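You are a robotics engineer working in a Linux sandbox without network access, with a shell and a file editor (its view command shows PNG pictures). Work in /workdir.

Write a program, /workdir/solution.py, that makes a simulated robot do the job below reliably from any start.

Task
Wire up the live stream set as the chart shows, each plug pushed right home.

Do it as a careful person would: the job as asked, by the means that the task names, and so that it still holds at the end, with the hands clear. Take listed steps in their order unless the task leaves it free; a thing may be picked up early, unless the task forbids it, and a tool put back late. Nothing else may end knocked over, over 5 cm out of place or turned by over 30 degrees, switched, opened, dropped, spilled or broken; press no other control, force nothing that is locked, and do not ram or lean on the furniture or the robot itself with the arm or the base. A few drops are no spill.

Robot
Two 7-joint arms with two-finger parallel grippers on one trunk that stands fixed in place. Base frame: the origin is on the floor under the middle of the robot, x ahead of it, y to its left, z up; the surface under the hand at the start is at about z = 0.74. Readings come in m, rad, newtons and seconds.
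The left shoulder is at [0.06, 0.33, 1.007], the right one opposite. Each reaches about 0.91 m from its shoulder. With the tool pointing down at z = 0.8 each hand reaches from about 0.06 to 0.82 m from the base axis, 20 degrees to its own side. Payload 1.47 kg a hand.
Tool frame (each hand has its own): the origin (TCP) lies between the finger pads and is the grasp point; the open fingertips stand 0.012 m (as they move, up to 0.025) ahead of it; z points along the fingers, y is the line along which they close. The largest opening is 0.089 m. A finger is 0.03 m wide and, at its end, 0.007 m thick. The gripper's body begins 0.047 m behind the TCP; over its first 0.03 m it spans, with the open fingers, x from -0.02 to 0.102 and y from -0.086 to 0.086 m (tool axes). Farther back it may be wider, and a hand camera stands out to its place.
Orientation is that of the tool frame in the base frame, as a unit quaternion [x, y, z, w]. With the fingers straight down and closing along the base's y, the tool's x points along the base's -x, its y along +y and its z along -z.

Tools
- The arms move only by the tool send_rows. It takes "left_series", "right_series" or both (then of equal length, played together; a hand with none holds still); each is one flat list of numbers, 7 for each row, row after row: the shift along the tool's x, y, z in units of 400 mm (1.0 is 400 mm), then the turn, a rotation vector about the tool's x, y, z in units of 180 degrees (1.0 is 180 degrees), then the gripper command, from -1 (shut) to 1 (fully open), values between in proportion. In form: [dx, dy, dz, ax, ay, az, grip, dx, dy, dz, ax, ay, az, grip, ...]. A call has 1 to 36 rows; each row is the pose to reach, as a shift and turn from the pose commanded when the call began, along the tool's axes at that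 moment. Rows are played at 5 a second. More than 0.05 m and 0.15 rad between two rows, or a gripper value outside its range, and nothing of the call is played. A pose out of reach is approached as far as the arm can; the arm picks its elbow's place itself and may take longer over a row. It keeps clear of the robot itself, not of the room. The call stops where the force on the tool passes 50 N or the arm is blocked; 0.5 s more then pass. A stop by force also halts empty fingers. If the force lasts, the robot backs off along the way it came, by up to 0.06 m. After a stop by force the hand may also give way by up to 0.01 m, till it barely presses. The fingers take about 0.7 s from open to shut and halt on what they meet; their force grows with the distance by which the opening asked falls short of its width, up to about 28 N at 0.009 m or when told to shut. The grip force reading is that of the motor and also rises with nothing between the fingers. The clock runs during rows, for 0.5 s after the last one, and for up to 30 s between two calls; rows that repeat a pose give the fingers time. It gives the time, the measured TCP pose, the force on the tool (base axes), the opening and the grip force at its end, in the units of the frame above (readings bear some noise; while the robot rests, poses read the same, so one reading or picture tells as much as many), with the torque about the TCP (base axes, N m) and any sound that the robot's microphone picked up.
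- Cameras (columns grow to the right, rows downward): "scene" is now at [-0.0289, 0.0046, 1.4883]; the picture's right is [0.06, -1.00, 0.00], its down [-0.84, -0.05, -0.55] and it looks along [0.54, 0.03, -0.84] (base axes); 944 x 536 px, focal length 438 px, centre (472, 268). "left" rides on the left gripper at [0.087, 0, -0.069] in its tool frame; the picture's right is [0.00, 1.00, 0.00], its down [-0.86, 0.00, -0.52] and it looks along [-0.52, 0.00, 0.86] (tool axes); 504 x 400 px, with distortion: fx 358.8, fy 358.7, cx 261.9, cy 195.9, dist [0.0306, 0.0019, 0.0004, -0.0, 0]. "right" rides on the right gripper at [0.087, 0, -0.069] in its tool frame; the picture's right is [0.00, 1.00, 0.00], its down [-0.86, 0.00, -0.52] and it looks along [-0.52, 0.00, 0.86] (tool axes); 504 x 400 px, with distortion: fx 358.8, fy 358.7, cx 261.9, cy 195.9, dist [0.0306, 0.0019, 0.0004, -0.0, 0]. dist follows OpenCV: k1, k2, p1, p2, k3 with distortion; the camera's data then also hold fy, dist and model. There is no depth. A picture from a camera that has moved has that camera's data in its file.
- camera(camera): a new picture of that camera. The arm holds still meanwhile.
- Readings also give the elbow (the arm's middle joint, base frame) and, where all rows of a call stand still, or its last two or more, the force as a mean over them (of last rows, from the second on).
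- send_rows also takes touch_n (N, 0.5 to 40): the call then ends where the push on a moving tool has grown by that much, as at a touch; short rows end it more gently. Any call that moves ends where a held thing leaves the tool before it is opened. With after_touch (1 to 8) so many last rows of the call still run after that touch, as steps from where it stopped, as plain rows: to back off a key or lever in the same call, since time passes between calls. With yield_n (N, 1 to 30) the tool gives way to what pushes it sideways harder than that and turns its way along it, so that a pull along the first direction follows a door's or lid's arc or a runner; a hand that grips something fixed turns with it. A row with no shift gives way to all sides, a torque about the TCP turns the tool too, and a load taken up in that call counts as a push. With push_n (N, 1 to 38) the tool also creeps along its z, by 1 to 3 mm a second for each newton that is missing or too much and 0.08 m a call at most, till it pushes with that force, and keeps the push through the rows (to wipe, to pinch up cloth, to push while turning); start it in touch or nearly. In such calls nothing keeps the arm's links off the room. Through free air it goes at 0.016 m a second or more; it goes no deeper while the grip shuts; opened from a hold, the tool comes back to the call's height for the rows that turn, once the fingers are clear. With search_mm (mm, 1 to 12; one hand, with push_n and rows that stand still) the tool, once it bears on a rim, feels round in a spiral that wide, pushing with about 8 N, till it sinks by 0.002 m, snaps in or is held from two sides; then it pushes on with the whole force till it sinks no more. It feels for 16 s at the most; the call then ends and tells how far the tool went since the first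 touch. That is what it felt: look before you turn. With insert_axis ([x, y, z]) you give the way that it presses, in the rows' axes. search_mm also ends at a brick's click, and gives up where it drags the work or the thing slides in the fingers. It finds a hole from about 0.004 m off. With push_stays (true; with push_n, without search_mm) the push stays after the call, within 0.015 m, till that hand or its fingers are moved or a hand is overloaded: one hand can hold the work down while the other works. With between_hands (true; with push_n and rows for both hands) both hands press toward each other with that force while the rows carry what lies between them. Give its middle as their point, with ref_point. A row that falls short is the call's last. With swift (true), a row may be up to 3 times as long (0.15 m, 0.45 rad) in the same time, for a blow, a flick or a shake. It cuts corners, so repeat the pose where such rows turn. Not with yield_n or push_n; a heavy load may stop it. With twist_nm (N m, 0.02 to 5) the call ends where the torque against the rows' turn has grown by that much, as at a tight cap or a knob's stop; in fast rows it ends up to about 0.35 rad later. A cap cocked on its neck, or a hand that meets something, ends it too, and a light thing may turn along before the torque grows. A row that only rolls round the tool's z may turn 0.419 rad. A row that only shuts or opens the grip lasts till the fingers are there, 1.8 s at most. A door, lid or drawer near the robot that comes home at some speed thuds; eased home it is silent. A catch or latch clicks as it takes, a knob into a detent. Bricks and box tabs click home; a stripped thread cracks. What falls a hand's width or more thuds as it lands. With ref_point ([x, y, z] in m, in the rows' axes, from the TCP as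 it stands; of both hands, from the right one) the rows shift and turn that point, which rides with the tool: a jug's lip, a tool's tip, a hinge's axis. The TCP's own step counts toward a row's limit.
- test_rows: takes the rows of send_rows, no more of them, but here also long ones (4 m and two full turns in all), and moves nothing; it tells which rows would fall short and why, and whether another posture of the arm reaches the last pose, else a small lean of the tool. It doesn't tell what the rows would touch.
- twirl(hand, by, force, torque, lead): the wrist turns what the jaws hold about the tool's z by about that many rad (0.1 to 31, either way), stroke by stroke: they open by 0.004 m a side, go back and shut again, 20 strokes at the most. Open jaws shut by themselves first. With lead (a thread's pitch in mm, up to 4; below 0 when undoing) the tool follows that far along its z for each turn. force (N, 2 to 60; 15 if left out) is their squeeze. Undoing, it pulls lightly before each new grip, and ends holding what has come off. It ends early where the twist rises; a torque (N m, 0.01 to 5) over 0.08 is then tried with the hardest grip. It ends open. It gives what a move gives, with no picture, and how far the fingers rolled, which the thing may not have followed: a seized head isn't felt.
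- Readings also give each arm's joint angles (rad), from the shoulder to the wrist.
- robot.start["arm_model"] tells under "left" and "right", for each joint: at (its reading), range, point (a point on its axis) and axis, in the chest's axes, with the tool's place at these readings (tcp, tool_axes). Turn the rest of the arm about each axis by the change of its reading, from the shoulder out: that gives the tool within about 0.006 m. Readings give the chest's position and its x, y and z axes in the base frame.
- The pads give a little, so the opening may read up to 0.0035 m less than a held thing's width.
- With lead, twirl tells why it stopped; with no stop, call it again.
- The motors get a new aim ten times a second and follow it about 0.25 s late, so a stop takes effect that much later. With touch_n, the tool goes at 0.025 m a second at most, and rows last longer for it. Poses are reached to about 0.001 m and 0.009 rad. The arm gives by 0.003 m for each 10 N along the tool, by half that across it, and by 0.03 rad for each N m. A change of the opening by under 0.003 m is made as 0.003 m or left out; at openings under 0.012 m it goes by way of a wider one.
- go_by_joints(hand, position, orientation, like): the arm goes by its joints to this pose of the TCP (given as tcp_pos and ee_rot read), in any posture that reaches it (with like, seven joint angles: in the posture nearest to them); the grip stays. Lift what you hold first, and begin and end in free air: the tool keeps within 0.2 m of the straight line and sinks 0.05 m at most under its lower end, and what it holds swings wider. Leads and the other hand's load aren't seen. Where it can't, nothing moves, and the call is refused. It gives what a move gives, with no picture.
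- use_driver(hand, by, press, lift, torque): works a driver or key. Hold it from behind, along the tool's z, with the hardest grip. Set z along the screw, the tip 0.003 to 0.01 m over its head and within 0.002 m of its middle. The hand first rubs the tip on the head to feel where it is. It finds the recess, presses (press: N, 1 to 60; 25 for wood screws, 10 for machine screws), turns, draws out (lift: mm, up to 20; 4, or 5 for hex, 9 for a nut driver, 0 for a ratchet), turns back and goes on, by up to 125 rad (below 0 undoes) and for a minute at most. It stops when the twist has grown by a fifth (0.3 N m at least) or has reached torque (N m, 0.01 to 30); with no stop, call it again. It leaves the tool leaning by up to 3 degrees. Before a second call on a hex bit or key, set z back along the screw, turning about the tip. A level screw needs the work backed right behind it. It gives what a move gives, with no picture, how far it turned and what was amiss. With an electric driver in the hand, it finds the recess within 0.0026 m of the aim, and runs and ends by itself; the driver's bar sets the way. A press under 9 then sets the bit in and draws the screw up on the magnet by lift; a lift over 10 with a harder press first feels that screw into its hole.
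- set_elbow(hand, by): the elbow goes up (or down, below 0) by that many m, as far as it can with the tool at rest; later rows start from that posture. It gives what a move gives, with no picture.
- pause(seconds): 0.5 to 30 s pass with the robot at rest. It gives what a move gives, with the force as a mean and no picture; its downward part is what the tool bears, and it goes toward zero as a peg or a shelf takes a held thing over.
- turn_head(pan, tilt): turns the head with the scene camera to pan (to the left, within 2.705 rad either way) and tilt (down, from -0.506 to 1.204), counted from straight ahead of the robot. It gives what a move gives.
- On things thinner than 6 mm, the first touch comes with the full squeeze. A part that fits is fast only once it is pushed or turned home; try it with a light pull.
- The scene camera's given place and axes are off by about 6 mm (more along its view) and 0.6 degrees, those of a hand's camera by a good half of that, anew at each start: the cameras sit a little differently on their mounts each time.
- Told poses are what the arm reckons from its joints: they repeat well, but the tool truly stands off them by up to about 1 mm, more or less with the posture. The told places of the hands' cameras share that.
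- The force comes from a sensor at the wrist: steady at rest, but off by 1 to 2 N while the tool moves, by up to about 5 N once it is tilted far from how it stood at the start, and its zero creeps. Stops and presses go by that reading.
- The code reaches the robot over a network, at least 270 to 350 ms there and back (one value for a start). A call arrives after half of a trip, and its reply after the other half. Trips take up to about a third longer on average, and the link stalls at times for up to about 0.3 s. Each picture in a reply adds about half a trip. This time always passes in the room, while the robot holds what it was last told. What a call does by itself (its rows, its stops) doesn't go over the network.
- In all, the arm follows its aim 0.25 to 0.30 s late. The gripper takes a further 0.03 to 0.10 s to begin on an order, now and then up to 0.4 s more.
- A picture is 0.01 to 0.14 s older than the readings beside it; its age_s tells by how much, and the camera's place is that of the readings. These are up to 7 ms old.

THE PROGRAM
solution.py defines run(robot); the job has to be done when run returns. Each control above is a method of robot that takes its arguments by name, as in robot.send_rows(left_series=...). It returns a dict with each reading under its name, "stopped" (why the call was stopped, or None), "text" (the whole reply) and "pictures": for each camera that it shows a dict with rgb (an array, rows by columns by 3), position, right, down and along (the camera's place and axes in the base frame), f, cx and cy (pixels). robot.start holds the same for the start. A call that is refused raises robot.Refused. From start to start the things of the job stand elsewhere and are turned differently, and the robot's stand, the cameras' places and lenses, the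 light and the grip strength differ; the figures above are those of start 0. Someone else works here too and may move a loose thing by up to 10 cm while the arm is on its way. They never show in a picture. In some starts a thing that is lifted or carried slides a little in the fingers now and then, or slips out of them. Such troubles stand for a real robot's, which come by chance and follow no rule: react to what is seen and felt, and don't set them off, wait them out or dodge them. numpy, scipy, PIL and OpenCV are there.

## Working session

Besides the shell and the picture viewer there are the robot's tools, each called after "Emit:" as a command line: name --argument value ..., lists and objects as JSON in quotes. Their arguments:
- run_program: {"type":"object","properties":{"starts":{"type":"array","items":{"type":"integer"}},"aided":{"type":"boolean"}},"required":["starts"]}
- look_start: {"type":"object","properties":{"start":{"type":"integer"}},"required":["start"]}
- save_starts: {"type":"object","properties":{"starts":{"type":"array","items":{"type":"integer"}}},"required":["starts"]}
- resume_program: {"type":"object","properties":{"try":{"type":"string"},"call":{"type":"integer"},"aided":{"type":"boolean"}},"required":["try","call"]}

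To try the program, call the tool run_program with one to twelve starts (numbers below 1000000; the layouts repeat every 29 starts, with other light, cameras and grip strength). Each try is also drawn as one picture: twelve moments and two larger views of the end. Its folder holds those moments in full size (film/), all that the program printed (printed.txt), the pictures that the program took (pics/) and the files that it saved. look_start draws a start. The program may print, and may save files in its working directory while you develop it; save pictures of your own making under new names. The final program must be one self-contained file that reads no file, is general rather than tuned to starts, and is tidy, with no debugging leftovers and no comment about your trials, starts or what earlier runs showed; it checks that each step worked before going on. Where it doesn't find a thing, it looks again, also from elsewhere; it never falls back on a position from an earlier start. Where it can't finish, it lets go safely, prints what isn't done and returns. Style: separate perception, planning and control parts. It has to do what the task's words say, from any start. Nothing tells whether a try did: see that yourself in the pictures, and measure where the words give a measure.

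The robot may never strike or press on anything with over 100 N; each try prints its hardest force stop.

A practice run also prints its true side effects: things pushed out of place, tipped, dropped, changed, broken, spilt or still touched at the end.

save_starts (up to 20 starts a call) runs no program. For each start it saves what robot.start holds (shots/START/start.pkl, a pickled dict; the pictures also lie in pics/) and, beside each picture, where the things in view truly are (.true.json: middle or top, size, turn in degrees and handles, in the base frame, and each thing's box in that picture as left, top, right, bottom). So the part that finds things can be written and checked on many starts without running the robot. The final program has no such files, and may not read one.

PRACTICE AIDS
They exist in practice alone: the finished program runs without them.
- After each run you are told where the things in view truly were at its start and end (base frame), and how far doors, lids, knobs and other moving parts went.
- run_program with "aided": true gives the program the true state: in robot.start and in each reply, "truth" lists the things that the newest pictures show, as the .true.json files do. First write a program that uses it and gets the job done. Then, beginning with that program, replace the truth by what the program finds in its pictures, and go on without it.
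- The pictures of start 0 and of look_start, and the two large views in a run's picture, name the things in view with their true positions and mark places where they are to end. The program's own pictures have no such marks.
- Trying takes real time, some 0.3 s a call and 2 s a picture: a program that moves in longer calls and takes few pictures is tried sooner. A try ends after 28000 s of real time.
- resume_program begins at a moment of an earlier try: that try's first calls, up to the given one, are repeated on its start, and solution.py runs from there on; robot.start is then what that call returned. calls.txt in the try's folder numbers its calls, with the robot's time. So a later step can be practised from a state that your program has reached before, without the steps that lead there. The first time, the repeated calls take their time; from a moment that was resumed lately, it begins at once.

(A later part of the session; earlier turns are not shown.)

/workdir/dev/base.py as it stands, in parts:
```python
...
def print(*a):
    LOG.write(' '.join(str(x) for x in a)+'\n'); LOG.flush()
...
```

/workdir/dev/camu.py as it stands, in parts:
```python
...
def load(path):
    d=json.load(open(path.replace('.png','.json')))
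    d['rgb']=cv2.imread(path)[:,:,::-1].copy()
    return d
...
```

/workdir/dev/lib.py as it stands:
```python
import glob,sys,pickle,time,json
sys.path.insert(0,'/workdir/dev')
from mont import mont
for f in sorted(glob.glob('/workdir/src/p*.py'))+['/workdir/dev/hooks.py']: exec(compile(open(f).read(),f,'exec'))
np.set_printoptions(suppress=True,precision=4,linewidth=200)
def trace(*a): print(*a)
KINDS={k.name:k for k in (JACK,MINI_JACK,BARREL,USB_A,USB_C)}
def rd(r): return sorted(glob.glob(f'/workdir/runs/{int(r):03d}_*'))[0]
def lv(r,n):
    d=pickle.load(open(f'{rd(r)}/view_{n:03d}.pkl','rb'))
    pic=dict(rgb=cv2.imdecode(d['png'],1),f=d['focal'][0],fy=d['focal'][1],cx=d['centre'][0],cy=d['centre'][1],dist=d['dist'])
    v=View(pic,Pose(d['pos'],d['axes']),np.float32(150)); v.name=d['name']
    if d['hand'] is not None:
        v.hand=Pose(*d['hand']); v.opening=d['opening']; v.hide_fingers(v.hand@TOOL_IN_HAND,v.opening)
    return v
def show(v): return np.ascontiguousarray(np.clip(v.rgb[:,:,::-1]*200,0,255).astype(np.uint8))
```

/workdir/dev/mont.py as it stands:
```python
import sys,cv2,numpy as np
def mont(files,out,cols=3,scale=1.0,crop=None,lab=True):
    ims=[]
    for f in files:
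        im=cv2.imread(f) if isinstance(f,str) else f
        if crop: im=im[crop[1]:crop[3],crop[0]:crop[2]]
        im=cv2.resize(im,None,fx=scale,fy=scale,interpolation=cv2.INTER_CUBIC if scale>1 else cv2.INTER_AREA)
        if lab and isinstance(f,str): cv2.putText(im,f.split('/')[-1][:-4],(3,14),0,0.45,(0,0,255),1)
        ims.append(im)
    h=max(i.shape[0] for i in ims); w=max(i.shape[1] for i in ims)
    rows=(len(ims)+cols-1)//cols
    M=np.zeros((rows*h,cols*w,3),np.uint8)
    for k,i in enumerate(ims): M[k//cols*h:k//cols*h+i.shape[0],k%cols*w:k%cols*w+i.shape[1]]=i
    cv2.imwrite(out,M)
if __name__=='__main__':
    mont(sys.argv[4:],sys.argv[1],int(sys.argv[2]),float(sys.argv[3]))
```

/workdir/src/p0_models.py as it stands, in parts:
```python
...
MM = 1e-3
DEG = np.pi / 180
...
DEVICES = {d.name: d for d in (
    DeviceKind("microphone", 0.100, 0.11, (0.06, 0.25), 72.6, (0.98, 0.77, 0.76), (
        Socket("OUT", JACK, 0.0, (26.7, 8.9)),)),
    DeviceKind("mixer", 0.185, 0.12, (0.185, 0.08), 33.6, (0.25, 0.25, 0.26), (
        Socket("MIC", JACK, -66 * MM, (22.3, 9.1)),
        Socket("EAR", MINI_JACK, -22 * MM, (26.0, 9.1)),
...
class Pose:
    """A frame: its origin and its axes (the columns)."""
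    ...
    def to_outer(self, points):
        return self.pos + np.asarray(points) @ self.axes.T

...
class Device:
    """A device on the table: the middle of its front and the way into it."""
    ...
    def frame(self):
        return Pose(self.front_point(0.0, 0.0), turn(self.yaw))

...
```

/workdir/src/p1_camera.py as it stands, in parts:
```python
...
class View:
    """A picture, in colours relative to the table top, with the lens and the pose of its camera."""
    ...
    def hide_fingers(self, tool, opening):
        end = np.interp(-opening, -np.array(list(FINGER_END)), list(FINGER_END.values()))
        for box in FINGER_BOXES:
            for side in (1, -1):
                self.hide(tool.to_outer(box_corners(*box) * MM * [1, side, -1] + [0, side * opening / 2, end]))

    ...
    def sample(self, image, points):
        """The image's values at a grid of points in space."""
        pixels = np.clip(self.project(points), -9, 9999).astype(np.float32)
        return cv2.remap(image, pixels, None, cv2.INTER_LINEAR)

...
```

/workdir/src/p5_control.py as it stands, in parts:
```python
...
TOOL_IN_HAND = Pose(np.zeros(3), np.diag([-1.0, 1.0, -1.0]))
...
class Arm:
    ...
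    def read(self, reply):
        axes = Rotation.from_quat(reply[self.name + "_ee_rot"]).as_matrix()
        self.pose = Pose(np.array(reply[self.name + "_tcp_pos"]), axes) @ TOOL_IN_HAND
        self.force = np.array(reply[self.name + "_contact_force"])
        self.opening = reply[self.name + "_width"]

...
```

```bash
cd /workdir && sed -n 598,720p runs/017_start1/log.txt | grep -v "gap fit\|^  creep\|view\|rank\|loose" | cut -c1-190
```

```text
NEXT green lead to mixer LIVE
      . l 624.5 [508.2, 100.6, 859.3] [0.2, 0.1, 0.1] err [0.2, 0.6, -1.7] 0.3 F [-0.5, 0.1, -0.5] w 88.6 
      . l 627.2 [578.6, 146.0, 851.7] [-0.2, 0.2, 0.1] err [0.6, -0.0, 0.7] 0.3 F [-0.6, 0.1, -0.5] w 88.6 
      . l 629.8 [578.1, 55.7, 850.6] [-0.2, -0.3, 0.0] err [0.1, -0.3, -0.4] 0.4 F [-0.3, -0.0, -0.2] w 88.6 
  measure mini jack 0.65 [0.2, 0.0, -0.5] [-0.0, 2.7, -0.9]
  examined mini jack [546.8, 101.2, 746.0] 66.5 rough off [-0.8, -1.2, 0.0]
  grasp green lead to mixer LIVE left firm cost 2.2 open 27.5 angles [76.5, 0.0, 0.0] hold [20.0, 0.0, -20.5] place None
      . l 636.5 [543.9, 95.5, 791.8] [76.8, 0.2, -0.0] err [0.1, 0.4, 0.3] 0.3 F [0.1, 0.2, -0.4] w 27.6 
      . l 638.7 [544.2, 95.7, 766.2] [76.8, 0.2, -0.0] err [0.3, 0.2, -0.3] 0.3 F [0.1, 0.2, -0.3] w 27.6 
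      . l 640.6 [543.9, 95.6, 766.1] [76.8, 0.2, -0.0] err [0.2, 0.4, -0.4] 0.3 F [0.0, 0.3, -0.2] w 11.5 
  width 11.5 z -0.4
  held 0.67 [-0.6, 0.6, -0.0] [0.0, 2.5, 0.8]
      . l 645.4 [681.4, 160.2, 846.8] [7.0, -2.3, -0.0] err [0.5, -0.4, -0.2] 0.2 F [-0.2, 0.0, -0.4] w 11.5 
  sight (732.4, 184.1, 7.8) (733.7, 184.5, 7.8)
  held 0.59 [0.1, -0.6, -0.0] [-0.0, 0.2, -0.4]
      . l 648.8 [702.4, 113.7, 792.7] [7.1, -2.6, 0.1] err [-0.5, 0.4, -0.5] 0.2 F [-0.3, -0.4, -0.6] w 11.5 
  held 0.56 [-0.3, -0.7, -0.0] [-0.0, 1.7, -0.6]
      . l 651.4 [715.8, 115.8, 793.6] [7.1, -2.3, 0.1] err [-6.9, 0.6, 0.6] 0.2 F [2.0, -0.5, -1.4] w 11.5 [('stopped', "stopped in row 6 (left hand): the force on the tool changed by as muc
  touch [0.0, 0.0] depth 7.0 at [-7.0, 0.8, 0.3]
      . l 657.1 [721.6, 115.2, 793.8] [6.8, -2.0, -0.0] err [-2.8, -1.4, 0.3] 0.5 F [-5.3, 0.5, 0.8] w 11.5 
  watch creep [2.3, -1.3] (736.0, 183.2, 7.8) felt 3.5 seen 3.3 snap False
      . l 663.4 [726.8, 114.0, 793.4] [7.2, -2.1, 0.1] err [-3.8, -3.4, -0.0] 0.3 F [-7.7, 0.1, 2.2] w 11.5 
  watch creep [5.8, -2.7] (739.6, 181.8, 7.8) felt 1.8 seen 2.0 snap False
      . l 669.7 [730.0, 115.1, 792.7] [7.0, -1.9, -0.1] err [-3.6, -2.7, -0.7] 0.4 F [-4.9, -1.5, -0.6] w 11.5 
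  watch creep [9.3, -2.1] (743.1, 182.4, 7.8) felt 2.1 seen 2.2 snap False
      . l 675.9 [733.2, 116.4, 792.7] [7.1, -1.9, -0.1] err [-3.1, -1.8, -0.7] 0.4 F [-5.4, -0.4, 0.1] w 11.5 
  watch creep [12.7, -1.2] (746.4, 183.3, 7.8) felt 2.2 seen 2.6 snap False
      . l 682.5 [736.4, 117.5, 792.7] [7.3, -2.1, -0.2] err [-2.5, -1.2, -0.7] 0.5 F [-6.1, -0.6, -0.4] w 11.9 
  watch creep False (747.6, 184.6, 10.5) felt 3.1 seen 4.5 snap False
      . l 689.9 [739.3, 119.1, 792.1] [7.3, -2.0, 0.3] err [-1.8, 0.0, -1.4] 0.5 F [-2.6, 1.3, -1.8] w 11.5 
  watch creep False (751.1, 186.6, 10.6) felt 3.9 seen 5.1 snap False
      . l 691.8 [739.2, 119.0, 792.1] [7.6, -2.1, 0.3] err [-0.1, -0.1, 0.0] 0.3 F [2.0, 0.5, -1.8] w 11.5 
      . l 693.5 [738.2, 118.1, 792.1] [6.9, -2.1, 0.3] err [-1.2, -0.9, 0.0] 0.5 F [-0.2, 0.1, -0.4] w 23.4 
      . l 695.1 [738.6, 118.1, 846.7] [6.9, -2.2, 0.3] err [-0.8, -0.9, -0.3] 0.5 F [-0.4, 0.2, -0.6] w 23.4 
      . l 697.4 [733.6, 116.1, 847.3] [10.9, 0.4, -0.1] err [-0.2, -0.1, 0.3] 0.5 F [-0.1, 0.0, -0.2] w 88.9 
inspect green lead to mixer LIVE (751.1, 186.6, 10.6) (751.1, 186.8, 10.9)
      . l 701.6 [734.4, 116.7, 818.3] [10.9, -8.2, 0.3] err [-0.3, 0.4, -0.4] 0.3 F [-0.4, 0.3, -0.3] w 23.4 
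      . l 703.9 [734.8, 115.8, 793.8] [11.0, -8.1, -0.3] err [0.0, -0.6, 0.0] 0.4 F [-0.5, 0.2, -0.4] w 23.4 
      . l 705.9 [734.7, 116.3, 794.2] [11.0, -8.1, -0.3] err [0.1, -0.1, 0.4] 0.4 F [-1.0, 1.5, -0.2] w 11.9 
  width 11.9 z 0.4
      . l 712.2 [741.1, 114.5, 794.4] [10.9, -7.7, -0.0] err [-2.1, -3.1, 0.9] 0.3 F [-4.2, -0.3, 1.5] w 11.9 
  watch creep [3.3, -3.1] (754.4, 183.7, 10.9) felt 2.8 seen 3.3 snap False
      . l 718.6 [746.2, 115.6, 793.6] [10.9, -7.6, -0.3] err [-2.6, -2.9, 0.2] 0.5 F [-6.2, -2.5, 1.3] w 11.9 
  watch creep [6.7, -3.4] (757.8, 183.3, 10.9) felt 0.9 seen 1.2 snap False
      . l 724.9 [750.5, 117.9, 793.8] [11.1, -7.5, -0.1] err [-1.5, -1.5, 0.3] 0.6 F [-6.0, -1.5, 0.4] w 11.9 
  watch creep False (762.1, 186.7, 13.6) felt 4.2 seen 4.9 snap False
      . l 731.3 [753.7, 120.0, 793.5] [11.0, -7.6, 0.1] err [-0.5, -0.0, -0.2] 0.4 F [-4.8, -0.4, 0.2] w 11.9 
  watch creep False (765.1, 188.8, 13.9) felt 4.3 seen 5.7 snap False
      . l 737.8 [756.5, 120.8, 793.1] [11.3, -7.6, 0.2] err [-0.5, 0.2, -0.6] 0.5 F [-3.6, -0.9, 0.4] w 11.9 
  watch creep False (767.9, 189.8, 14.5) felt 5.0 seen 6.0 snap False
      . l 744.3 [759.2, 121.5, 792.7] [11.2, -7.4, -0.0] err [-1.0, 0.4, -0.9] 0.7 F [-1.6, -0.4, 0.1] w 11.9 
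  watch creep False (770.5, 190.4, 15.1) felt 5.7 seen 6.8 snap False
      . l 746.6 [760.5, 121.1, 794.4] [10.8, -7.9, -0.2] err [0.4, -0.3, 0.6] 0.2 F [-0.4, 0.2, -0.1] w 23.4 
      . l 748.3 [761.1, 121.4, 847.7] [10.8, -7.9, -0.2] err [1.0, -0.1, 0.6] 0.2 F [-0.4, 0.1, -0.2] w 23.4 
      . l 750.9 [755.4, 120.4, 846.3] [14.3, -1.8, -0.2] err [-2.9, 2.4, -0.7] 2.0 F [-0.3, 0.3, -0.3] w 88.6 [('left hand out of reach, approached as far as the arm can', 'row 5 (row 5: the
inspect green lead to mixer LIVE (770.5, 190.4, 15.1) (770.5, 190.5, 15.2)
      . l 755.5 [755.3, 117.6, 818.0] [15.1, -14.9, -0.1] err [-0.5, -0.4, -0.0] 0.2 F [-0.5, 0.2, -0.3] w 23.4 
      . l 757.8 [755.2, 118.5, 793.6] [15.2, -14.9, -0.1] err [-0.2, 0.5, 0.5] 0.2 F [-0.1, 0.1, -0.2] w 23.4 
      . l 759.5 [755.3, 118.1, 794.1] [15.7, -15.0, -0.1] err [-0.0, 0.1, 1.0] 0.5 F [0.0, -0.9, -0.1] w 11.9 
  width 11.9 z 1.0
      . l 766.0 [761.6, 118.1, 794.1] [15.4, -14.9, -0.2] err [-2.3, -1.6, 1.6] 0.3 F [-4.6, -0.4, 3.5] w 11.9 
  watch creep [2.4, -1.6] (772.9, 188.9, 15.2) felt 3.0 seen 4.9 snap False
      . l 772.3 [767.2, 118.1, 796.8] [15.3, -14.7, -0.4] err [-1.2, -3.0, 4.1] 0.5 F [-5.6, -1.2, 6.7] w 11.5 
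  watch creep [4.8, -2.9] (775.2, 187.6, 15.2) felt -0.4 seen 3.2 snap False
      . l 777.4 [771.5, 123.7, 804.0] [17.5, -15.2, -8.0] err [2.4, 1.3, 10.6] 7.7 F [-1.1, 0.2, 2.0] w 0.0 [('stopped', 'stopped in row 16 (left hand): the held thing left the tool; the com
SETBACK [] the push was stopped
      . l 779.0 [771.5, 123.6, 801.7] [17.5, -15.3, -7.9] err [-0.6, 0.2, -2.2] 0.2 F [-0.3, 0.3, -0.3] w 19.9 
      . l 780.5 [771.1, 122.9, 843.9] [17.6, -15.2, -7.9] err [-1.4, -0.2, -2.9] 0.2 F [-0.6, 0.5, -0.7] w 19.9 
      . l 782.0 [770.9, 123.0, 844.7] [17.5, -4.2, -2.3] err [-0.2, 0.2, 0.8] 4.8 F [-0.3, 0.2, -0.5] w 88.9 [('left hand out of reach, approached as far as the arm can', 'row 3 (row 3: the 
```

```bash
cd /workdir && cat > dev/ins.py <<'E'
import sys,glob,re
# one line per insertion: gaps seen and creep
for d in sorted(glob.glob(f'/workdir/runs/{int(sys.argv[1]):03d}_*')):
    L=open(d+'/log.txt').read().splitlines(); print(d.split('_')[-1]); link=None; cur=None; F=None
    for l in L:
        m=re.match(r'      \. .* F \[(\S+), (\S+), (\S+)\]',l)
        if m: F=m[1]
        if l.startswith('NEXT'): link=l[5:].replace('lead to ','')
        if l.startswith('inspect'): link=None
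        m=re.match(r'  touch (\[.*?\]) depth (\S+)',l)
        if m and link: print('\n  ',link.ljust(24),'' if m[1]=='[0.0, 0.0]' else m[1],'d',m[2],end=' | ')
        m=re.match(r'  watch creep (False|\[(\S+), (\S+)\]) .*felt (\S+) seen (\S+) snap (\w+)',l)
        if m and link: print(f"{m[5]}({m[2]},{F}){'*' if m[6]=='True' else ''}",end=' ')
    print()
E
python3 dev/ins.py 17 | grep -v '^$' | cut -c1-260
```

```text
start0
   purple mixer MIC          d 18.6 | 7.3(-0.0,-7.1) 0.3(0.1,-7.8)* 
   purple microphone OUT     d 14.7 | 11.6(None,-6.1) 9.0(None,-11.4) 4.3(None,-9.9) -0.2(None,-10.7)* 
   yellow charger LAMP       d 4.3 | 3.8(0.9,-9.2) 0.2(0.5,-11.3)* 
   yellow ring light POWER   d 5.5 | -0.7(0.5,-9.8)* 
   blue charger PHONE        d 4.0 | 2.3(0.3,-6.9) 1.1(0.2,-11.9) -0.4(0.2,-11.9) -1.6(0.5,-11.7)* 
   blue phone dock POWER     d 1.9 | 2.2(0.4,-8.2) -0.7(0.0,-9.4)* 
   red charger SOUND         d 4.1 | 2.7(-0.0,-5.1) -1.1(0.1,-10.6)* 
   green mixer LIVE          d 6.9 | 4.3(-0.7,-9.6) 2.0(-0.1,-9.8) -0.7(0.7,-9.7)* 
   red mixer POWER           d 1.0 | 4.0(0.1,-8.9) 3.3(0.2,-13.2) 0.4(0.5,-10.9)* 
   green phone dock AUDIO    d 8.2 | 4.8(0.8,-5.4) 3.1(0.5,-6.5) 2.0(1.8,-8.1) 1.0(2.7,-6.3) 0.2(4.0,-6.1) -2.6(None,-4.2) -8.0(None,-6.2)* 
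start1
   blue charger PHONE        d 0.6 | 
   blue charger PHONE       [0.0, 1.5] d 0.8 | 
   blue charger PHONE       [0.0, -1.5] d 1.2 | 
   blue charger PHONE       [1.5, 0.0] d 1.2 | 
   blue charger PHONE       [-1.5, 0.0] d 0.7 | 
   blue charger PHONE       [0.0, 3.0] d 1.1 | 
   blue charger PHONE       [1.8, 1.8] d 1.2 | 
   blue charger PHONE       [-1.8, 1.8] d 2.9 | 1.8(0.5,-2.4) -1.8(3.1,-6.6)* 
   blue phone dock POWER     d -0.1 | 3.5(0.3,-3.5) -0.5(0.5,-11.5)* 
   yellow charger LAMP       d 4.7 | -1.0(0.3,-9.4)* 
   yellow ring light POWER   d 5.9 | -0.2(0.6,-13.1)* 
   purple mixer MIC          d 14.7 | 14.3(2.6,-7.0) 11.0(3.9,-4.4) 9.4(7.5,-6.7) 9.0(10.8,-5.7) 7.7(None,-4.2) 5.1(None,-5.3) 2.8(None,-8.0) 0.7(None,-6.9) -1.5(None,-6.8)* 
   purple microphone OUT     d 12.2 | 15.1(2.1,-4.7) 10.7(None,-9.5) 6.7(None,-11.2) 3.4(None,-10.6) 0.8(None,-14.9)* 
   green phone dock AUDIO    d 9.6 | -1.0(-0.6,-6.4)* 
   red charger SOUND         d 4.8 | 2.0(0.4,-8.4) -1.7(0.6,-10.6)* 
   green mixer LIVE          d 7.0 | 3.3(2.3,-5.3) 2.0(5.8,-7.7) 2.2(9.3,-4.9) 2.6(12.7,-5.4) 4.5(None,-6.1) 5.1(None,-2.6) 
start2
   purple mixer MIC          d 2.4 | 19.1(0.1,-0.7) 9.6(0.1,-9.3) -0.8(0.6,-14.6)* 
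   purple microphone OUT     d 18.5 | 7.3(None,-9.2) 3.6(None,-8.4) 0.6(None,-16.0)* 
   green mixer LIVE          d 9.3 | -0.7(-0.3,-13.4)* 
   red charger SOUND         d 4.5 | 1.7(0.6,-6.7) -1.2(1.7,-7.8)* 
   blue charger PHONE        d 3.4 | 2.8(0.3,-9.7) 1.7(0.3,-12.4) -1.0(0.2,-10.6)* 
   blue phone dock POWER     d -0.8 | 4.2(0.4,-6.4) 0.1(0.4,-12.4)* 
   yellow charger LAMP       d 4.7 | 1.5(-0.0,-10.0) -1.1(-0.1,-13.9)* 
   yellow ring light POWER   d 4.8 | -0.9(0.1,-8.2)* 
   red mixer POWER           d 0.2 | 3.6(0.1,-8.1) 1.9(0.7,-11.7) -1.2(1.4,-13.1)* 
   green phone dock AUDIO    d 6.9 | 3.7(0.4,-10.1) 2.9(0.7,-11.6) 0.3(1.1,-11.1) -2.2(0.9,-10.9)* 
start3
   blue charger PHONE        d 0.8 | 
   blue charger PHONE       [0.0, 1.5] d 3.5 | 2.9(0.4,-6.7) 1.5(1.9,-9.7) -1.8(2.9,-10.3)* 
   blue phone dock POWER     d 2.7 | 2.9(0.3,-7.5) 1.7(0.6,-11.5) 0.7(1.3,-11.4) -0.2(2.5,-11.9) -1.5(3.2,-11.4)* 
   yellow charger LAMP       d 3.7 | 2.1(-0.1,-6.8) -0.7(1.1,-11.4)* 
   yellow ring light POWER   d 4.7 | 2.7(0.1,-11.8) -1.1(0.2,-12.7)* 
   purple mixer MIC          d 14.9 | 11.3(0.1,-4.4) 7.2(0.0,-7.1) 1.0(0.3,-8.6) -0.2(0.1,-13.3)* 
   purple microphone OUT     d 13.2 | 12.9(None,-6.2) 10.9(None,-10.6) 9.4(None,-9.3) 7.4(None,-7.8) 5.7(None,-8.3) 3.9(None,-7.3) 2.6(None,-6.3) 0.3(None,-9.6)* 
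   red charger SOUND         d 1.2 | 
   red charger SOUND        [0.0, 1.5] d 1.2 | 
   red charger SOUND        [0.0, -1.5] d 2.1 | 3.2(-0.0,-8.5) 1.8(-0.0,-14.1) -0.6(0.1,-13.2) -2.1(0.2,-12.4)* 
   red mixer POWER           d -1.0 | 3.5(0.1,-4.1) -0.5(0.1,-13.7)* 
   green mixer LIVE          d 10.7 | -0.4(None,-9.1)* 
   green phone dock AUDIO    d 11.2 | -1.3(1.1,-8.6)* 
start4
   purple mixer MIC          d 14.0 | 10.8(0.6,-5.6) 5.2(0.9,-8.7) -0.2(1.0,-11.7)* 
   purple microphone OUT     d 14.2 | 11.1(None,-6.3) 8.1(None,-12.1) 2.8(None,-7.2) -0.1(None,-11.0)* 
   yellow ring light POWER   d 3.7 | 3.2(0.5,-12.9) -0.7(0.9,-13.0)* 
   yellow charger LAMP       d 5.0 | 0.8(0.4,-5.6) -0.6(0.5,-12.9)* 
   blue phone dock POWER     d 0.5 | 4.0(0.4,-7.2) 2.4(-0.0,-11.7) 1.5(1.0,-14.9) -1.2(1.7,-12.2)* 
   green phone dock AUDIO    d 7.3 | None(0.8,-9.6) 0.2(0.8,-7.7) -1.6(1.0,-10.5)* 
   green mixer LIVE          d 6.1 | 4.3(0.1,-5.7) 2.8(1.9,-11.7) 2.1(4.3,-6.1) 2.3(9.3,-3.6) 4.4(None,-1.7) 4.9(None,-1.6) 5.2(None,-2.8) 
   red mixer POWER           d 0.3 | 2.5(0.5,-6.6) -0.8(1.7,-9.9)* 
   red charger SOUND         d 4.3 | 2.4(0.4,-4.7) 0.9(1.9,-8.0) -0.4(3.3,-2.3) -0.6(7.2,-6.5)* 
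   blue charger PHONE        d 4.1 | 1.7(-0.2,-6.8) 0.3(0.6,-8.3) -2.0(2.1,-8.9)* 
start5
   purple mixer MIC          d 18.6 | 5.8(0.2,-7.2) -0.6(0.4,-12.8)* 
   purple microphone OUT     d 11.9 | 13.4(None,-4.6) 9.8(None,-13.0) 8.4(None,-13.0) 6.9(None,-10.2) 4.9(None,-7.8) 3.4(None,-8.2) 1.4(None,-10.8)* 
   green mixer LIVE          d 6.5 | 3.8(0.3,-7.1) 1.1(2.8,-5.4) -2.1(5.1,-6.9)* 
   red charger SOUND         d 1.1 | 
   red charger SOUND        [0.0, 1.5] d 0.7 | 
   red charger SOUND        [0.0, -1.5] d 1.8 | 3.0(0.1,-5.9) 0.5(1.6,-10.9) -2.3(2.3,-9.2)* 
   red mixer POWER           d 2.4 | 2.6(0.1,-10.4) 1.2(0.2,-10.7) -0.4(0.4,-12.6)* 
   yellow charger LAMP       d 5.0 | -1.4(1.1,-9.4)* 
   blue charger PHONE        d 3.1 | 4.1(0.4,-8.1) 2.7(0.5,-10.3) 1.6(0.4,-11.8) 0.2(1.1,-10.5) -1.7(1.6,-11.6)* 
   green phone dock AUDIO    d 2.7 | 6.9(0.4,-6.4) 4.9(3.1,-10.8) 6.4(8.7,-7.9) 5.5(None,-3.5) 5.4(None,-6.3) 5.4(None,-3.2) 5.5(None,-3.6) 5.7(None,-3.9) 
   blue phone dock POWER     d 1.0 | 4.0(2.0,-8.6) 3.8(None,-7.8) 4.1(7.3,-8.5) 
   blue phone dock POWER    [0.0, 1.5] d 0.2 | 4.7(4.0,-5.8) 3.0(None,-3.6) -2.1(None,-3.9) -5.6(None,-4.0) -8.6(None,-3.2) 
   yellow ring light POWER   d 5.1 | 0.1(0.5,-12.7)* 
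start7
   purple mixer MIC          d 21.2 | 4.1(0.8,-5.6) -1.2(1.2,-12.2)* 
   purple microphone OUT     d 15.7 | 10.5(None,-6.4) 4.8(None,-7.6) -0.0(None,-13.4)* 
   red charger SOUND         d 5.4 | 1.1(0.6,-6.2) -1.4(0.8,-12.8)* 
   blue phone dock POWER     d 1.5 | 2.9(0.3,-8.5) 0.7(1.1,-11.2) -1.1(1.5,-12.8)* 
   blue charger PHONE        d 3.9 | 1.8(0.1,-6.1) -0.2(1.0,-10.2) -2.4(2.0,-9.3)* 
   yellow charger LAMP       d 4.5 | -0.2(0.2,-12.3)* 
   yellow ring light POWER   d 4.8 | -1.1(0.6,-7.3)* 
   green phone dock AUDIO    d 10.3 | 2.1(1.6,-7.0) -1.7(2.7,-9.3)* 
   red mixer POWER           d -0.1 | 2.4(-0.1,-6.8) -1.0(0.1,-11.1)* 
   green mixer LIVE          d 10.5 | -0.3(None,-7.5)* 
start8
   purple mixer MIC          d 15.1 | 10.6(0.3,-5.8) 5.2(0.7,-8.8) -0.3(1.1,-10.6)* 
   purple microphone OUT     d 20.6 | 4.9(0.5,-7.9) -0.5(None,-9.4)* 
   green mixer LIVE          d 6.7 | 5.0(0.6,-8.6) 3.4(2.4,-8.8) 2.8(4.5,-7.3) 2.0(6.2,-7.2) 1.8(10.2,-5.3) 2.0(12.9,-5.8) 2.7(None,-6.2) 3.8(None,-6.7) 
   green phone dock AUDIO    d 9.7 | 1.8(0.6,-8.2) -2.0(1.4,-10.5)* 
   red charger SOUND         d 3.5 | 3.8(1.9,-4.0) 2.8(5.2,-4.7) 2.3(8.3,-3.9) 0.9(None,-2.3) 0.8(None,-2.2) 0.6(None,-2.1) 0.8(None,1.8) 1.4(None,1.7) 
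   yellow charger LAMP       d 5.9 | -0.9(2.1,-5.3)* 
   yellow ring light POWER   d 3.8 | 1.9(0.4,-12.1) -0.0(0.2,-14.5)* 
   blue phone dock POWER     d 1.8 | 3.0(0.2,-10.9) 1.0(0.4,-11.3) -0.6(0.5,-14.5)* 
   red mixer POWER           d 0.9 | 3.8(0.6,-5.9) 2.4(2.1,-7.1) 2.4(None,-9.0) 2.0(None,-5.9) 1.0(None,-6.1) -0.2(None,-7.7)* 
   blue charger PHONE        d 1.4 | 
   blue charger PHONE       [0.0, 1.5] d 1.3 | 
   blue charger PHONE       [0.0, -1.5] d 1.4 | 
   blue charger PHONE       [1.5, 0.0] d 1.4 | 
   blue charger PHONE       [-1.5, 0.0] d 1.5 | None(0.9,-7.5) 7.0(2.4,-7.7) 
   blue charger PHONE       [0.0, 3.0] d 1.5 | 1.8(0.7,-8.2) 1.4(None,-9.7) 1.9(None,-6.9) 1.6(None,-7.7) 1.6(None,-9.3) 1.6(None,-9.4) 
```

```bash
cd /workdir && ls shots | head -40 | tr '\n' ' ' && python3 - <<'E'
import pickle,numpy as np
s=pickle.load(open('/workdir/shots/0/start.pkl','rb'))
print(s.keys())
m=s['arm_model']
for k,v in m.items():
    if isinstance(v,dict):
        print(k)
        for kk,vv in v.items():
            if isinstance(vv,list) and vv and isinstance(vv[0],dict):
                for j in vv: print('   ',j)
            else: print('  ',kk,vv)
    else: print(k,v)
E
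head -5 runs/017_start1/calls.txt | cut -c1-300; grep -c . runs/017_start1/calls.txt; grep -h "out of reach\|kept clear\|itself" runs/017_*/log.txt | cut -c100-260 | sed 's/.*w [0-9.]* //' | sort | uniq -c | sort -rn | head
```

```text
0 1 10 11 12 13 14 15 16 17 18 19 2 20 21 22 23 24 25 26 27 28 29 3 4 5 58 6 7 8 87 9 dict_keys(['stopped', 'text', 'time', 'left_tcp_pos', 'left_ee_rot', 'left_contact_force', 'left_ft_torque', 'left_width', 'left_gripper_force', 'left_joint angles', 'left_elbow', 'right_tcp_pos', 'right_ee_rot', 'right_contact_force', 'right_ft_torque', 'right_width', 'right_gripper_force', 'right_joint angles', 'right_elbow', 'chest position', 'chest axes', 'head pan, tilt', 'pictures', 'arm_model'])
left
   at [1.06273, -0.37315, -0.38258, 2.08148, -0.13823, 1.4104, -2.41554]
   range [[-3.05433, 3.05433], [-2.02458, 2.05949], [-3.05433, 3.05433], [-0.05236, 3.15905], [-3.05433, 3.05433], [-1.65806, 3.10669], [-3.05433, 3.05433]]
   point [[0.06, 0.33, 0.0], [0.06, 0.33, 0.0], [0.008, 0.4233, 0.2728], [0.0472, 0.3932, 0.2906], [0.3163, 0.1685, 0.3115], [0.3163, 0.1685, 0.3115], [0.373, 0.118, 0.2145]]
   axis [[0.0, 0.0, -1.0], [0.8737, 0.4865, 0.0], [0.1773, -0.3184, -0.9312], [0.6414, 0.7551, -0.1361], [-0.7379, 0.6556, 0.1602], [0.6642, 0.7476, 0.0], [0.0004, -0.0003, 1.0]]
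   slides [False, False, False, False, False, False, False]
   tcp [0.373, 0.1181, 0.0647]
   tool_axes [[-1.0, 0.0003, 0.0004], [0.0003, 1.0, 0.0003], [-0.0004, 0.0003, -1.0]]
right
   at [1.43885, -0.50981, -0.85067, 2.09893, -0.38135, 1.40813, -2.41938]
   range [[-3.05433, 3.05433], [-2.02458, 2.05949], [-3.05433, 3.05433], [-0.05236, 3.15905], [-3.05433, 3.05433], [-1.65806, 3.10669], [-3.05433, 3.05433]]
   point [[0.06, -0.33, 0.0], [0.06, -0.33, 0.0], [0.0412, -0.4717, 0.2557], [0.0843, -0.447, 0.2726], [0.366, -0.2379, 0.2882], [0.366, -0.2379, 0.2882], [0.4231, -0.1878, 0.1912]]
   axis [[0.0, 0.0, 1.0], [-0.9913, 0.1316, 0.0], [-0.0642, -0.4838, 0.8728], [-0.5673, 0.7373, 0.3669], [0.7415, 0.6511, -0.1619], [-0.6599, 0.7514, -0.0004], [0.0003, -0.0003, -1.0]]
   slides [False, False, False, False, False, False, False]
   tcp [0.4232, -0.1879, 0.0414]
   tool_axes [[-1.0, 0.0016, -0.0003], [0.0016, 1.0, -0.0003], [0.0003, -0.0003, -1.0]]
1 1.3 s turn_head
2 3.4 s send_rows
3 5.0 s send_rows
4 7.5 s send_rows
5 7.9 s camera
552
      6 (row 1: joint 1 at its end (1 is at the shoulder); short by 0
      4 (row 2: joint 1 at its end (1 is at the shoulder); short by 0
      4 (row 1: the arm is stretched; short by 0.003 m and 0.14 rad)'
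      3 (row 5: joint 1 at its end (1 is at the shoulder); short by 0
      2 (row 6: joint 3, 7 at its end (1 is at the shoulder); short 
      2 (row 4: joint 1 at its end (1 is at the shoulder); short by 0
      2 (row 4: joint 1 at its end (1 is at the shoulder); short by 
      2 (row 3: joint 3, 7 at its end (1 is at the shoulder); short 
      2 (row 2: the arm is stretched; short by 0.004 m and 0.052 rad)
      1 (row 7: joint 1 at its end (1 is at the shoulder); short by 0
```

View /workdir/runs/017_start1/film.png

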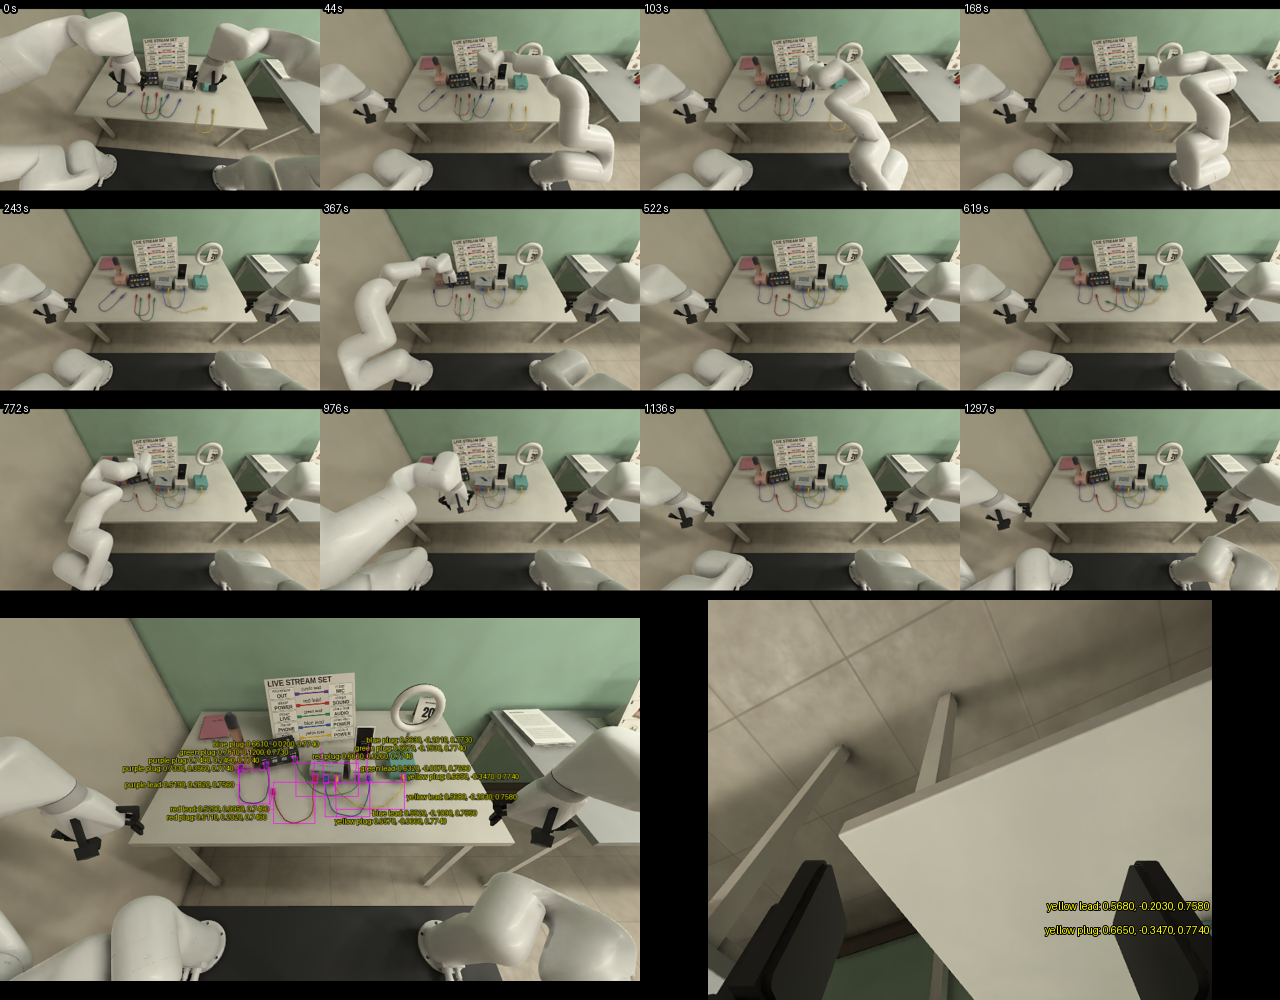

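```bash
cd /workdir/dev && grep -n "view" ../runs/017_start3/log.txt | head -7 && python3 - <<'E'
from lib import *
import glob
def lv2(d,n):
    d=pickle.load(open(f'{d}/view_{n:03d}.pkl','rb'))
    return cv2.imdecode(d['png'],1)[:,:,::-1]
s=lv2('/workdir/runs/017_start3',1)
im=cv2.resize(s[90:300,280:680],None,fx=3.8,fy=3.8,interpolation=cv2.INTER_CUBIC)
cv2.imwrite('../v/a.png',np.clip(im*1.3,0,255).astype(np.uint8))
E
ls ../runs/017_start3/film ../runs/017_start3/pics | head -30
```

```text
11:      view 1 scene
13:      view 2 left
16:      view 3 left
20:      view 4 right
23:      view 5 right
26:      view 6 right
30:      view 7 scene
../runs/017_start3/film:
00_0s.png
01_37s.png
02_82s.png
03_118s.png
04_179s.png
05_240s.png
06_354s.png
07_480s.png
08_562s.png
09_635s.png
10_736s.png
11_823s.png

../runs/017_start3/pics:
000_left.json
000_left.png
000_right.json
000_right.png
000_scene.json
000_scene.png
006_left.json
006_left.png
008_left.json
008_left.png
011_right.json
011_right.png
013_right.json
013_right.png
017_scene.json
```

View /workdir/v/a.png

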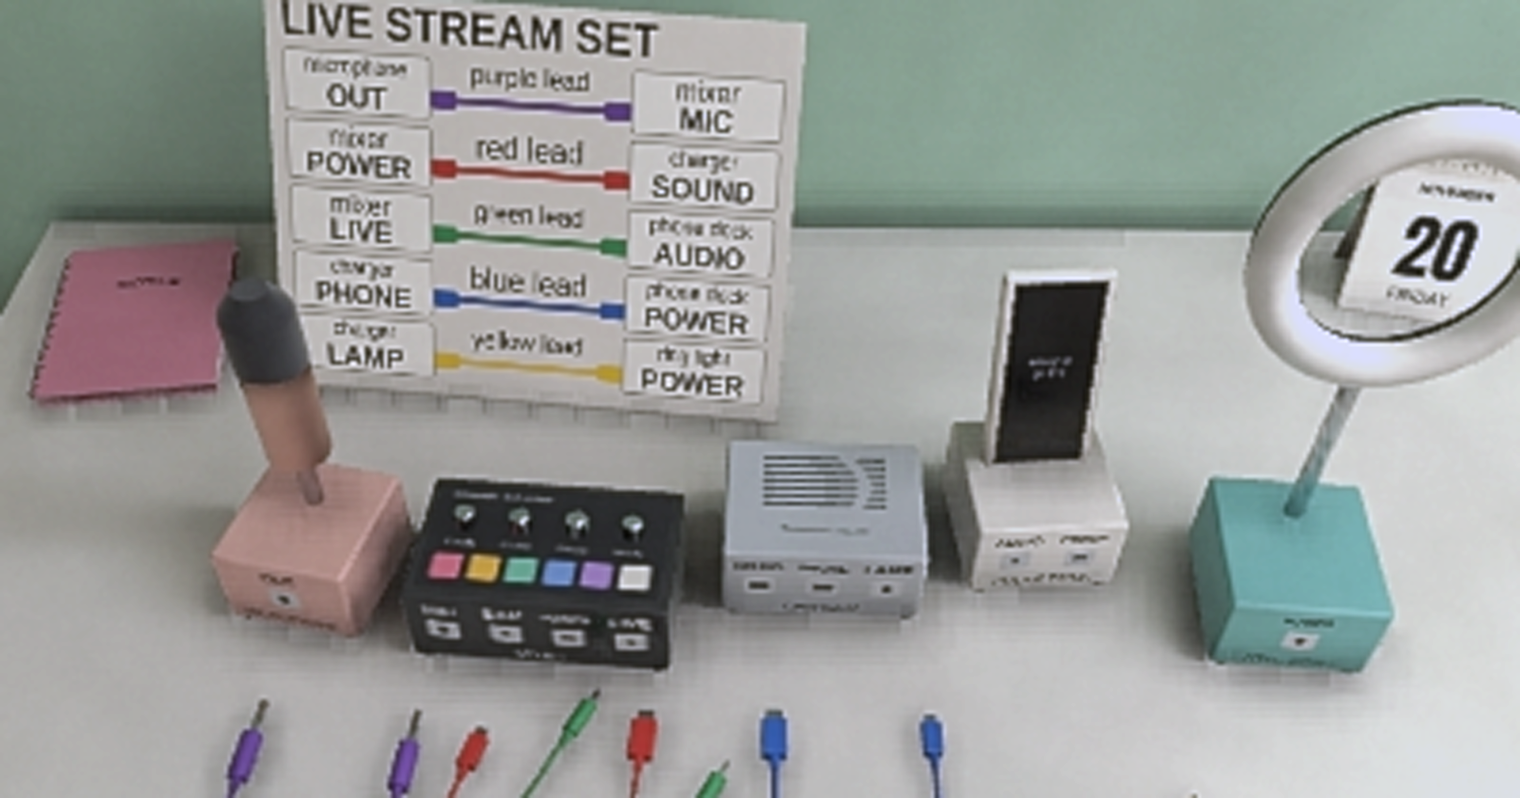

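```bash
cd /workdir/dev && cat > ld2.py <<'E'
from lib import *
import re
def rdir(r,s): return f'/workdir/runs/{int(r):03d}_start{s}'
def lv2(r,s,n):
    d=pickle.load(open(f'{rdir(r,s)}/view_{n:03d}.pkl','rb'))
    pic=dict(rgb=cv2.imdecode(d['png'],1),f=d['focal'][0],fy=d['focal'][1],cx=d['centre'][0],cy=d['centre'][1],dist=d['dist'])
    v=View(pic,Pose(d['pos'],d['axes']),np.float32(150)); v.name=d['name']
    if d['hand'] is not None:
        v.hand=Pose(*d['hand']); v.opening=d['opening']; v.hide_fingers(v.hand@TOOL_IN_HAND,v.opening)
    return v
def devices_of(r,s):
    D={}
    for l in open(rdir(r,s)+'/log.txt'):
        m=re.match(r'device (.*?) \(.*\((.*), (.*), (.*)\)$',l)
        if m and m[1] not in D: D[m[1]]=Device(DEVICES[m[1]],float(m[2])*MM,float(m[3])*MM,float(m[4])*DEG)
    return D
E
python3 - <<'E'
from ld2 import *
ims=[]
for s in (3,0):
    D=devices_of(17,s); v=lv2(17,s,7)
    for name in ('mixer','phone dock'):
        d=D[name]
        x,y=np.meshgrid(np.arange(0.15,-0.02,-0.00025),np.arange(0.11,-0.11,-0.00025),indexing='ij')
        pts=d.frame.to_outer(np.stack([x,y,0*x+0.066],-1))
        im=np.clip(v.sample(v.rgb,pts)[:,:,::-1]**0.6*220,0,255).astype(np.uint8).copy()
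        for k in range(0,14,2):
            r=int((0.15-k/100)/0.00025); cv2.line(im,(0,r),(40,r),(0,0,255),1); cv2.putText(im,str(k*10),(42,r+5),0,0.5,(0,0,255),1)
        for k in range(-10,11,2):
            c=int((0.11-k/100)/0.00025); cv2.line(im,(c,660),(c,680),(0,0,255),1); cv2.putText(im,str(k*10),(c-12,655),0,0.5,(0,0,255),1)
        ims.append(im)
mont(ims,'../v/a.png',2,0.8)
E
```

```text
(no output)
```

View /workdir/v/a.png

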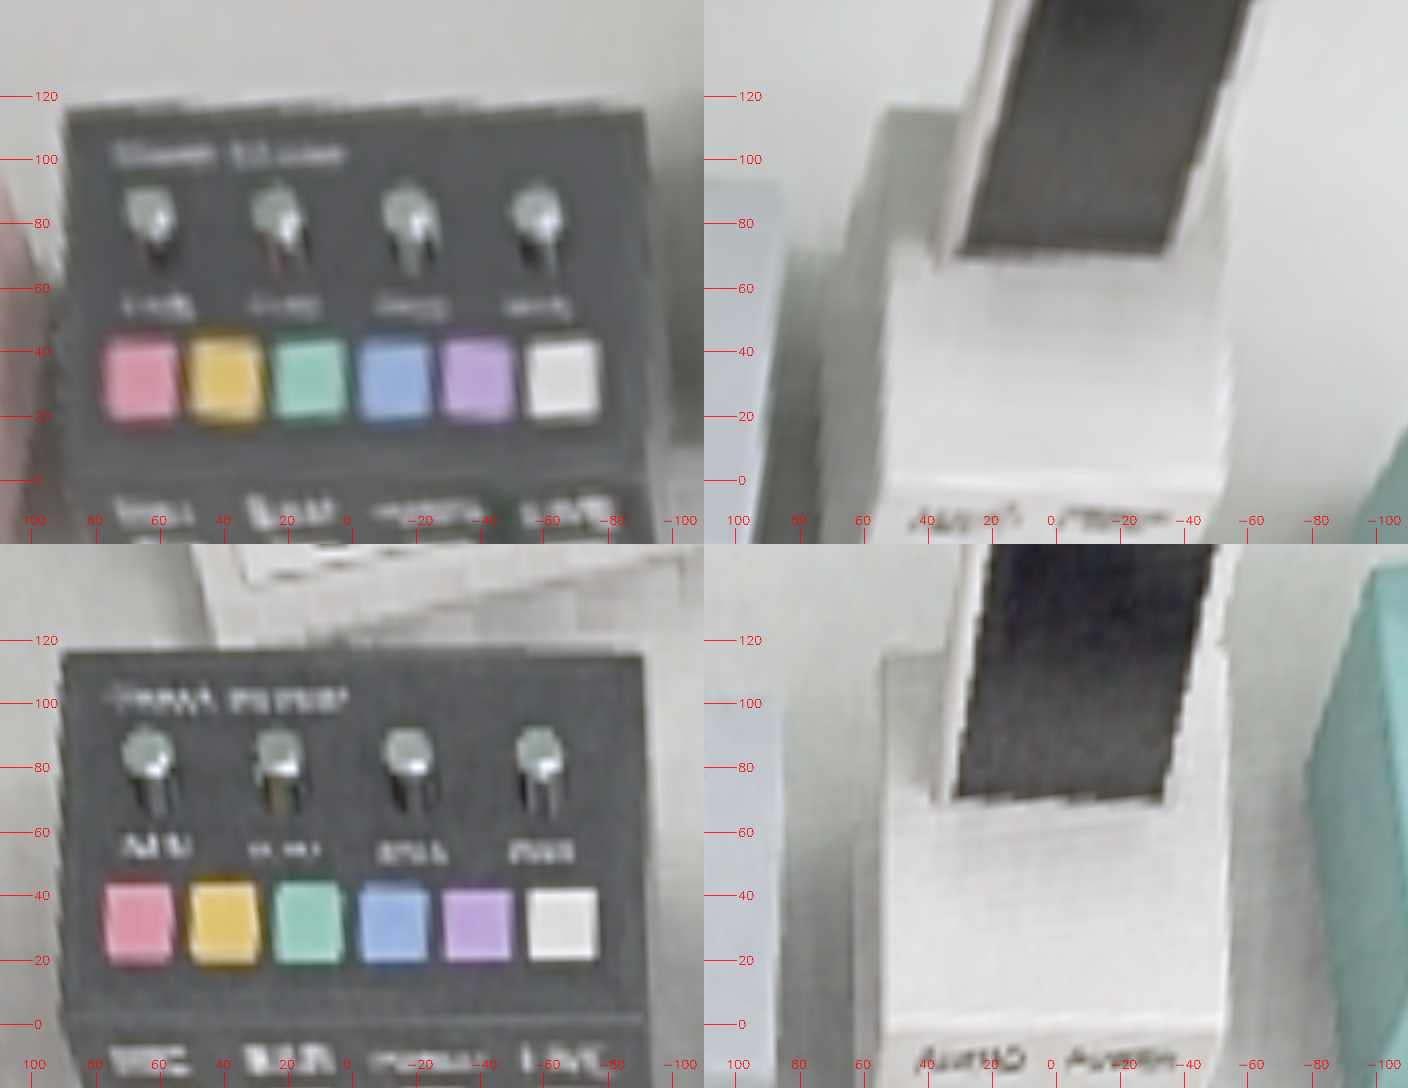

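```bash
cd /workdir && wc -c runs/00*/printed.txt runs/01[0-5]*/printed.txt; ls -la dev/e*.py | awk '{print $5,$8,$9}'; cut -c1-150 runs/013_start0/printed.txt | tail -70
```

```text
 2862 runs/003_start0/printed.txt
 8033 runs/004_start0/printed.txt
    0 runs/005_start0/printed.txt
    0 runs/006_start0/printed.txt
 1145 runs/007_start0/printed.txt
    0 runs/009_start0/printed.txt
    0 runs/009_start29/printed.txt
    0 runs/009_start58/printed.txt
    0 runs/009_start87/printed.txt
    0 runs/010_start29/printed.txt
    0 runs/010_start87/printed.txt
    0 runs/011_start0/printed.txt
    0 runs/011_start58/printed.txt
    0 runs/012_start58/printed.txt
    0 runs/013_start0/printed.txt
    0 runs/013_start29/printed.txt
    0 runs/014_start58/printed.txt
    0 runs/015_start0/printed.txt
12040 total
868 16:40 dev/e1.py
3150 17:33 dev/e10.py
1935 17:47 dev/e11.py
824 18:10 dev/e12.py
1108 16:42 dev/e2.py
1828 16:45 dev/e3.py
1444 16:53 dev/e4.py
2538 16:58 dev/e5.py
2325 17:02 dev/e6.py
2613 17:08 dev/e7.py
2603 17:16 dev/e8.py
1943 17:23 dev/e9.py
```

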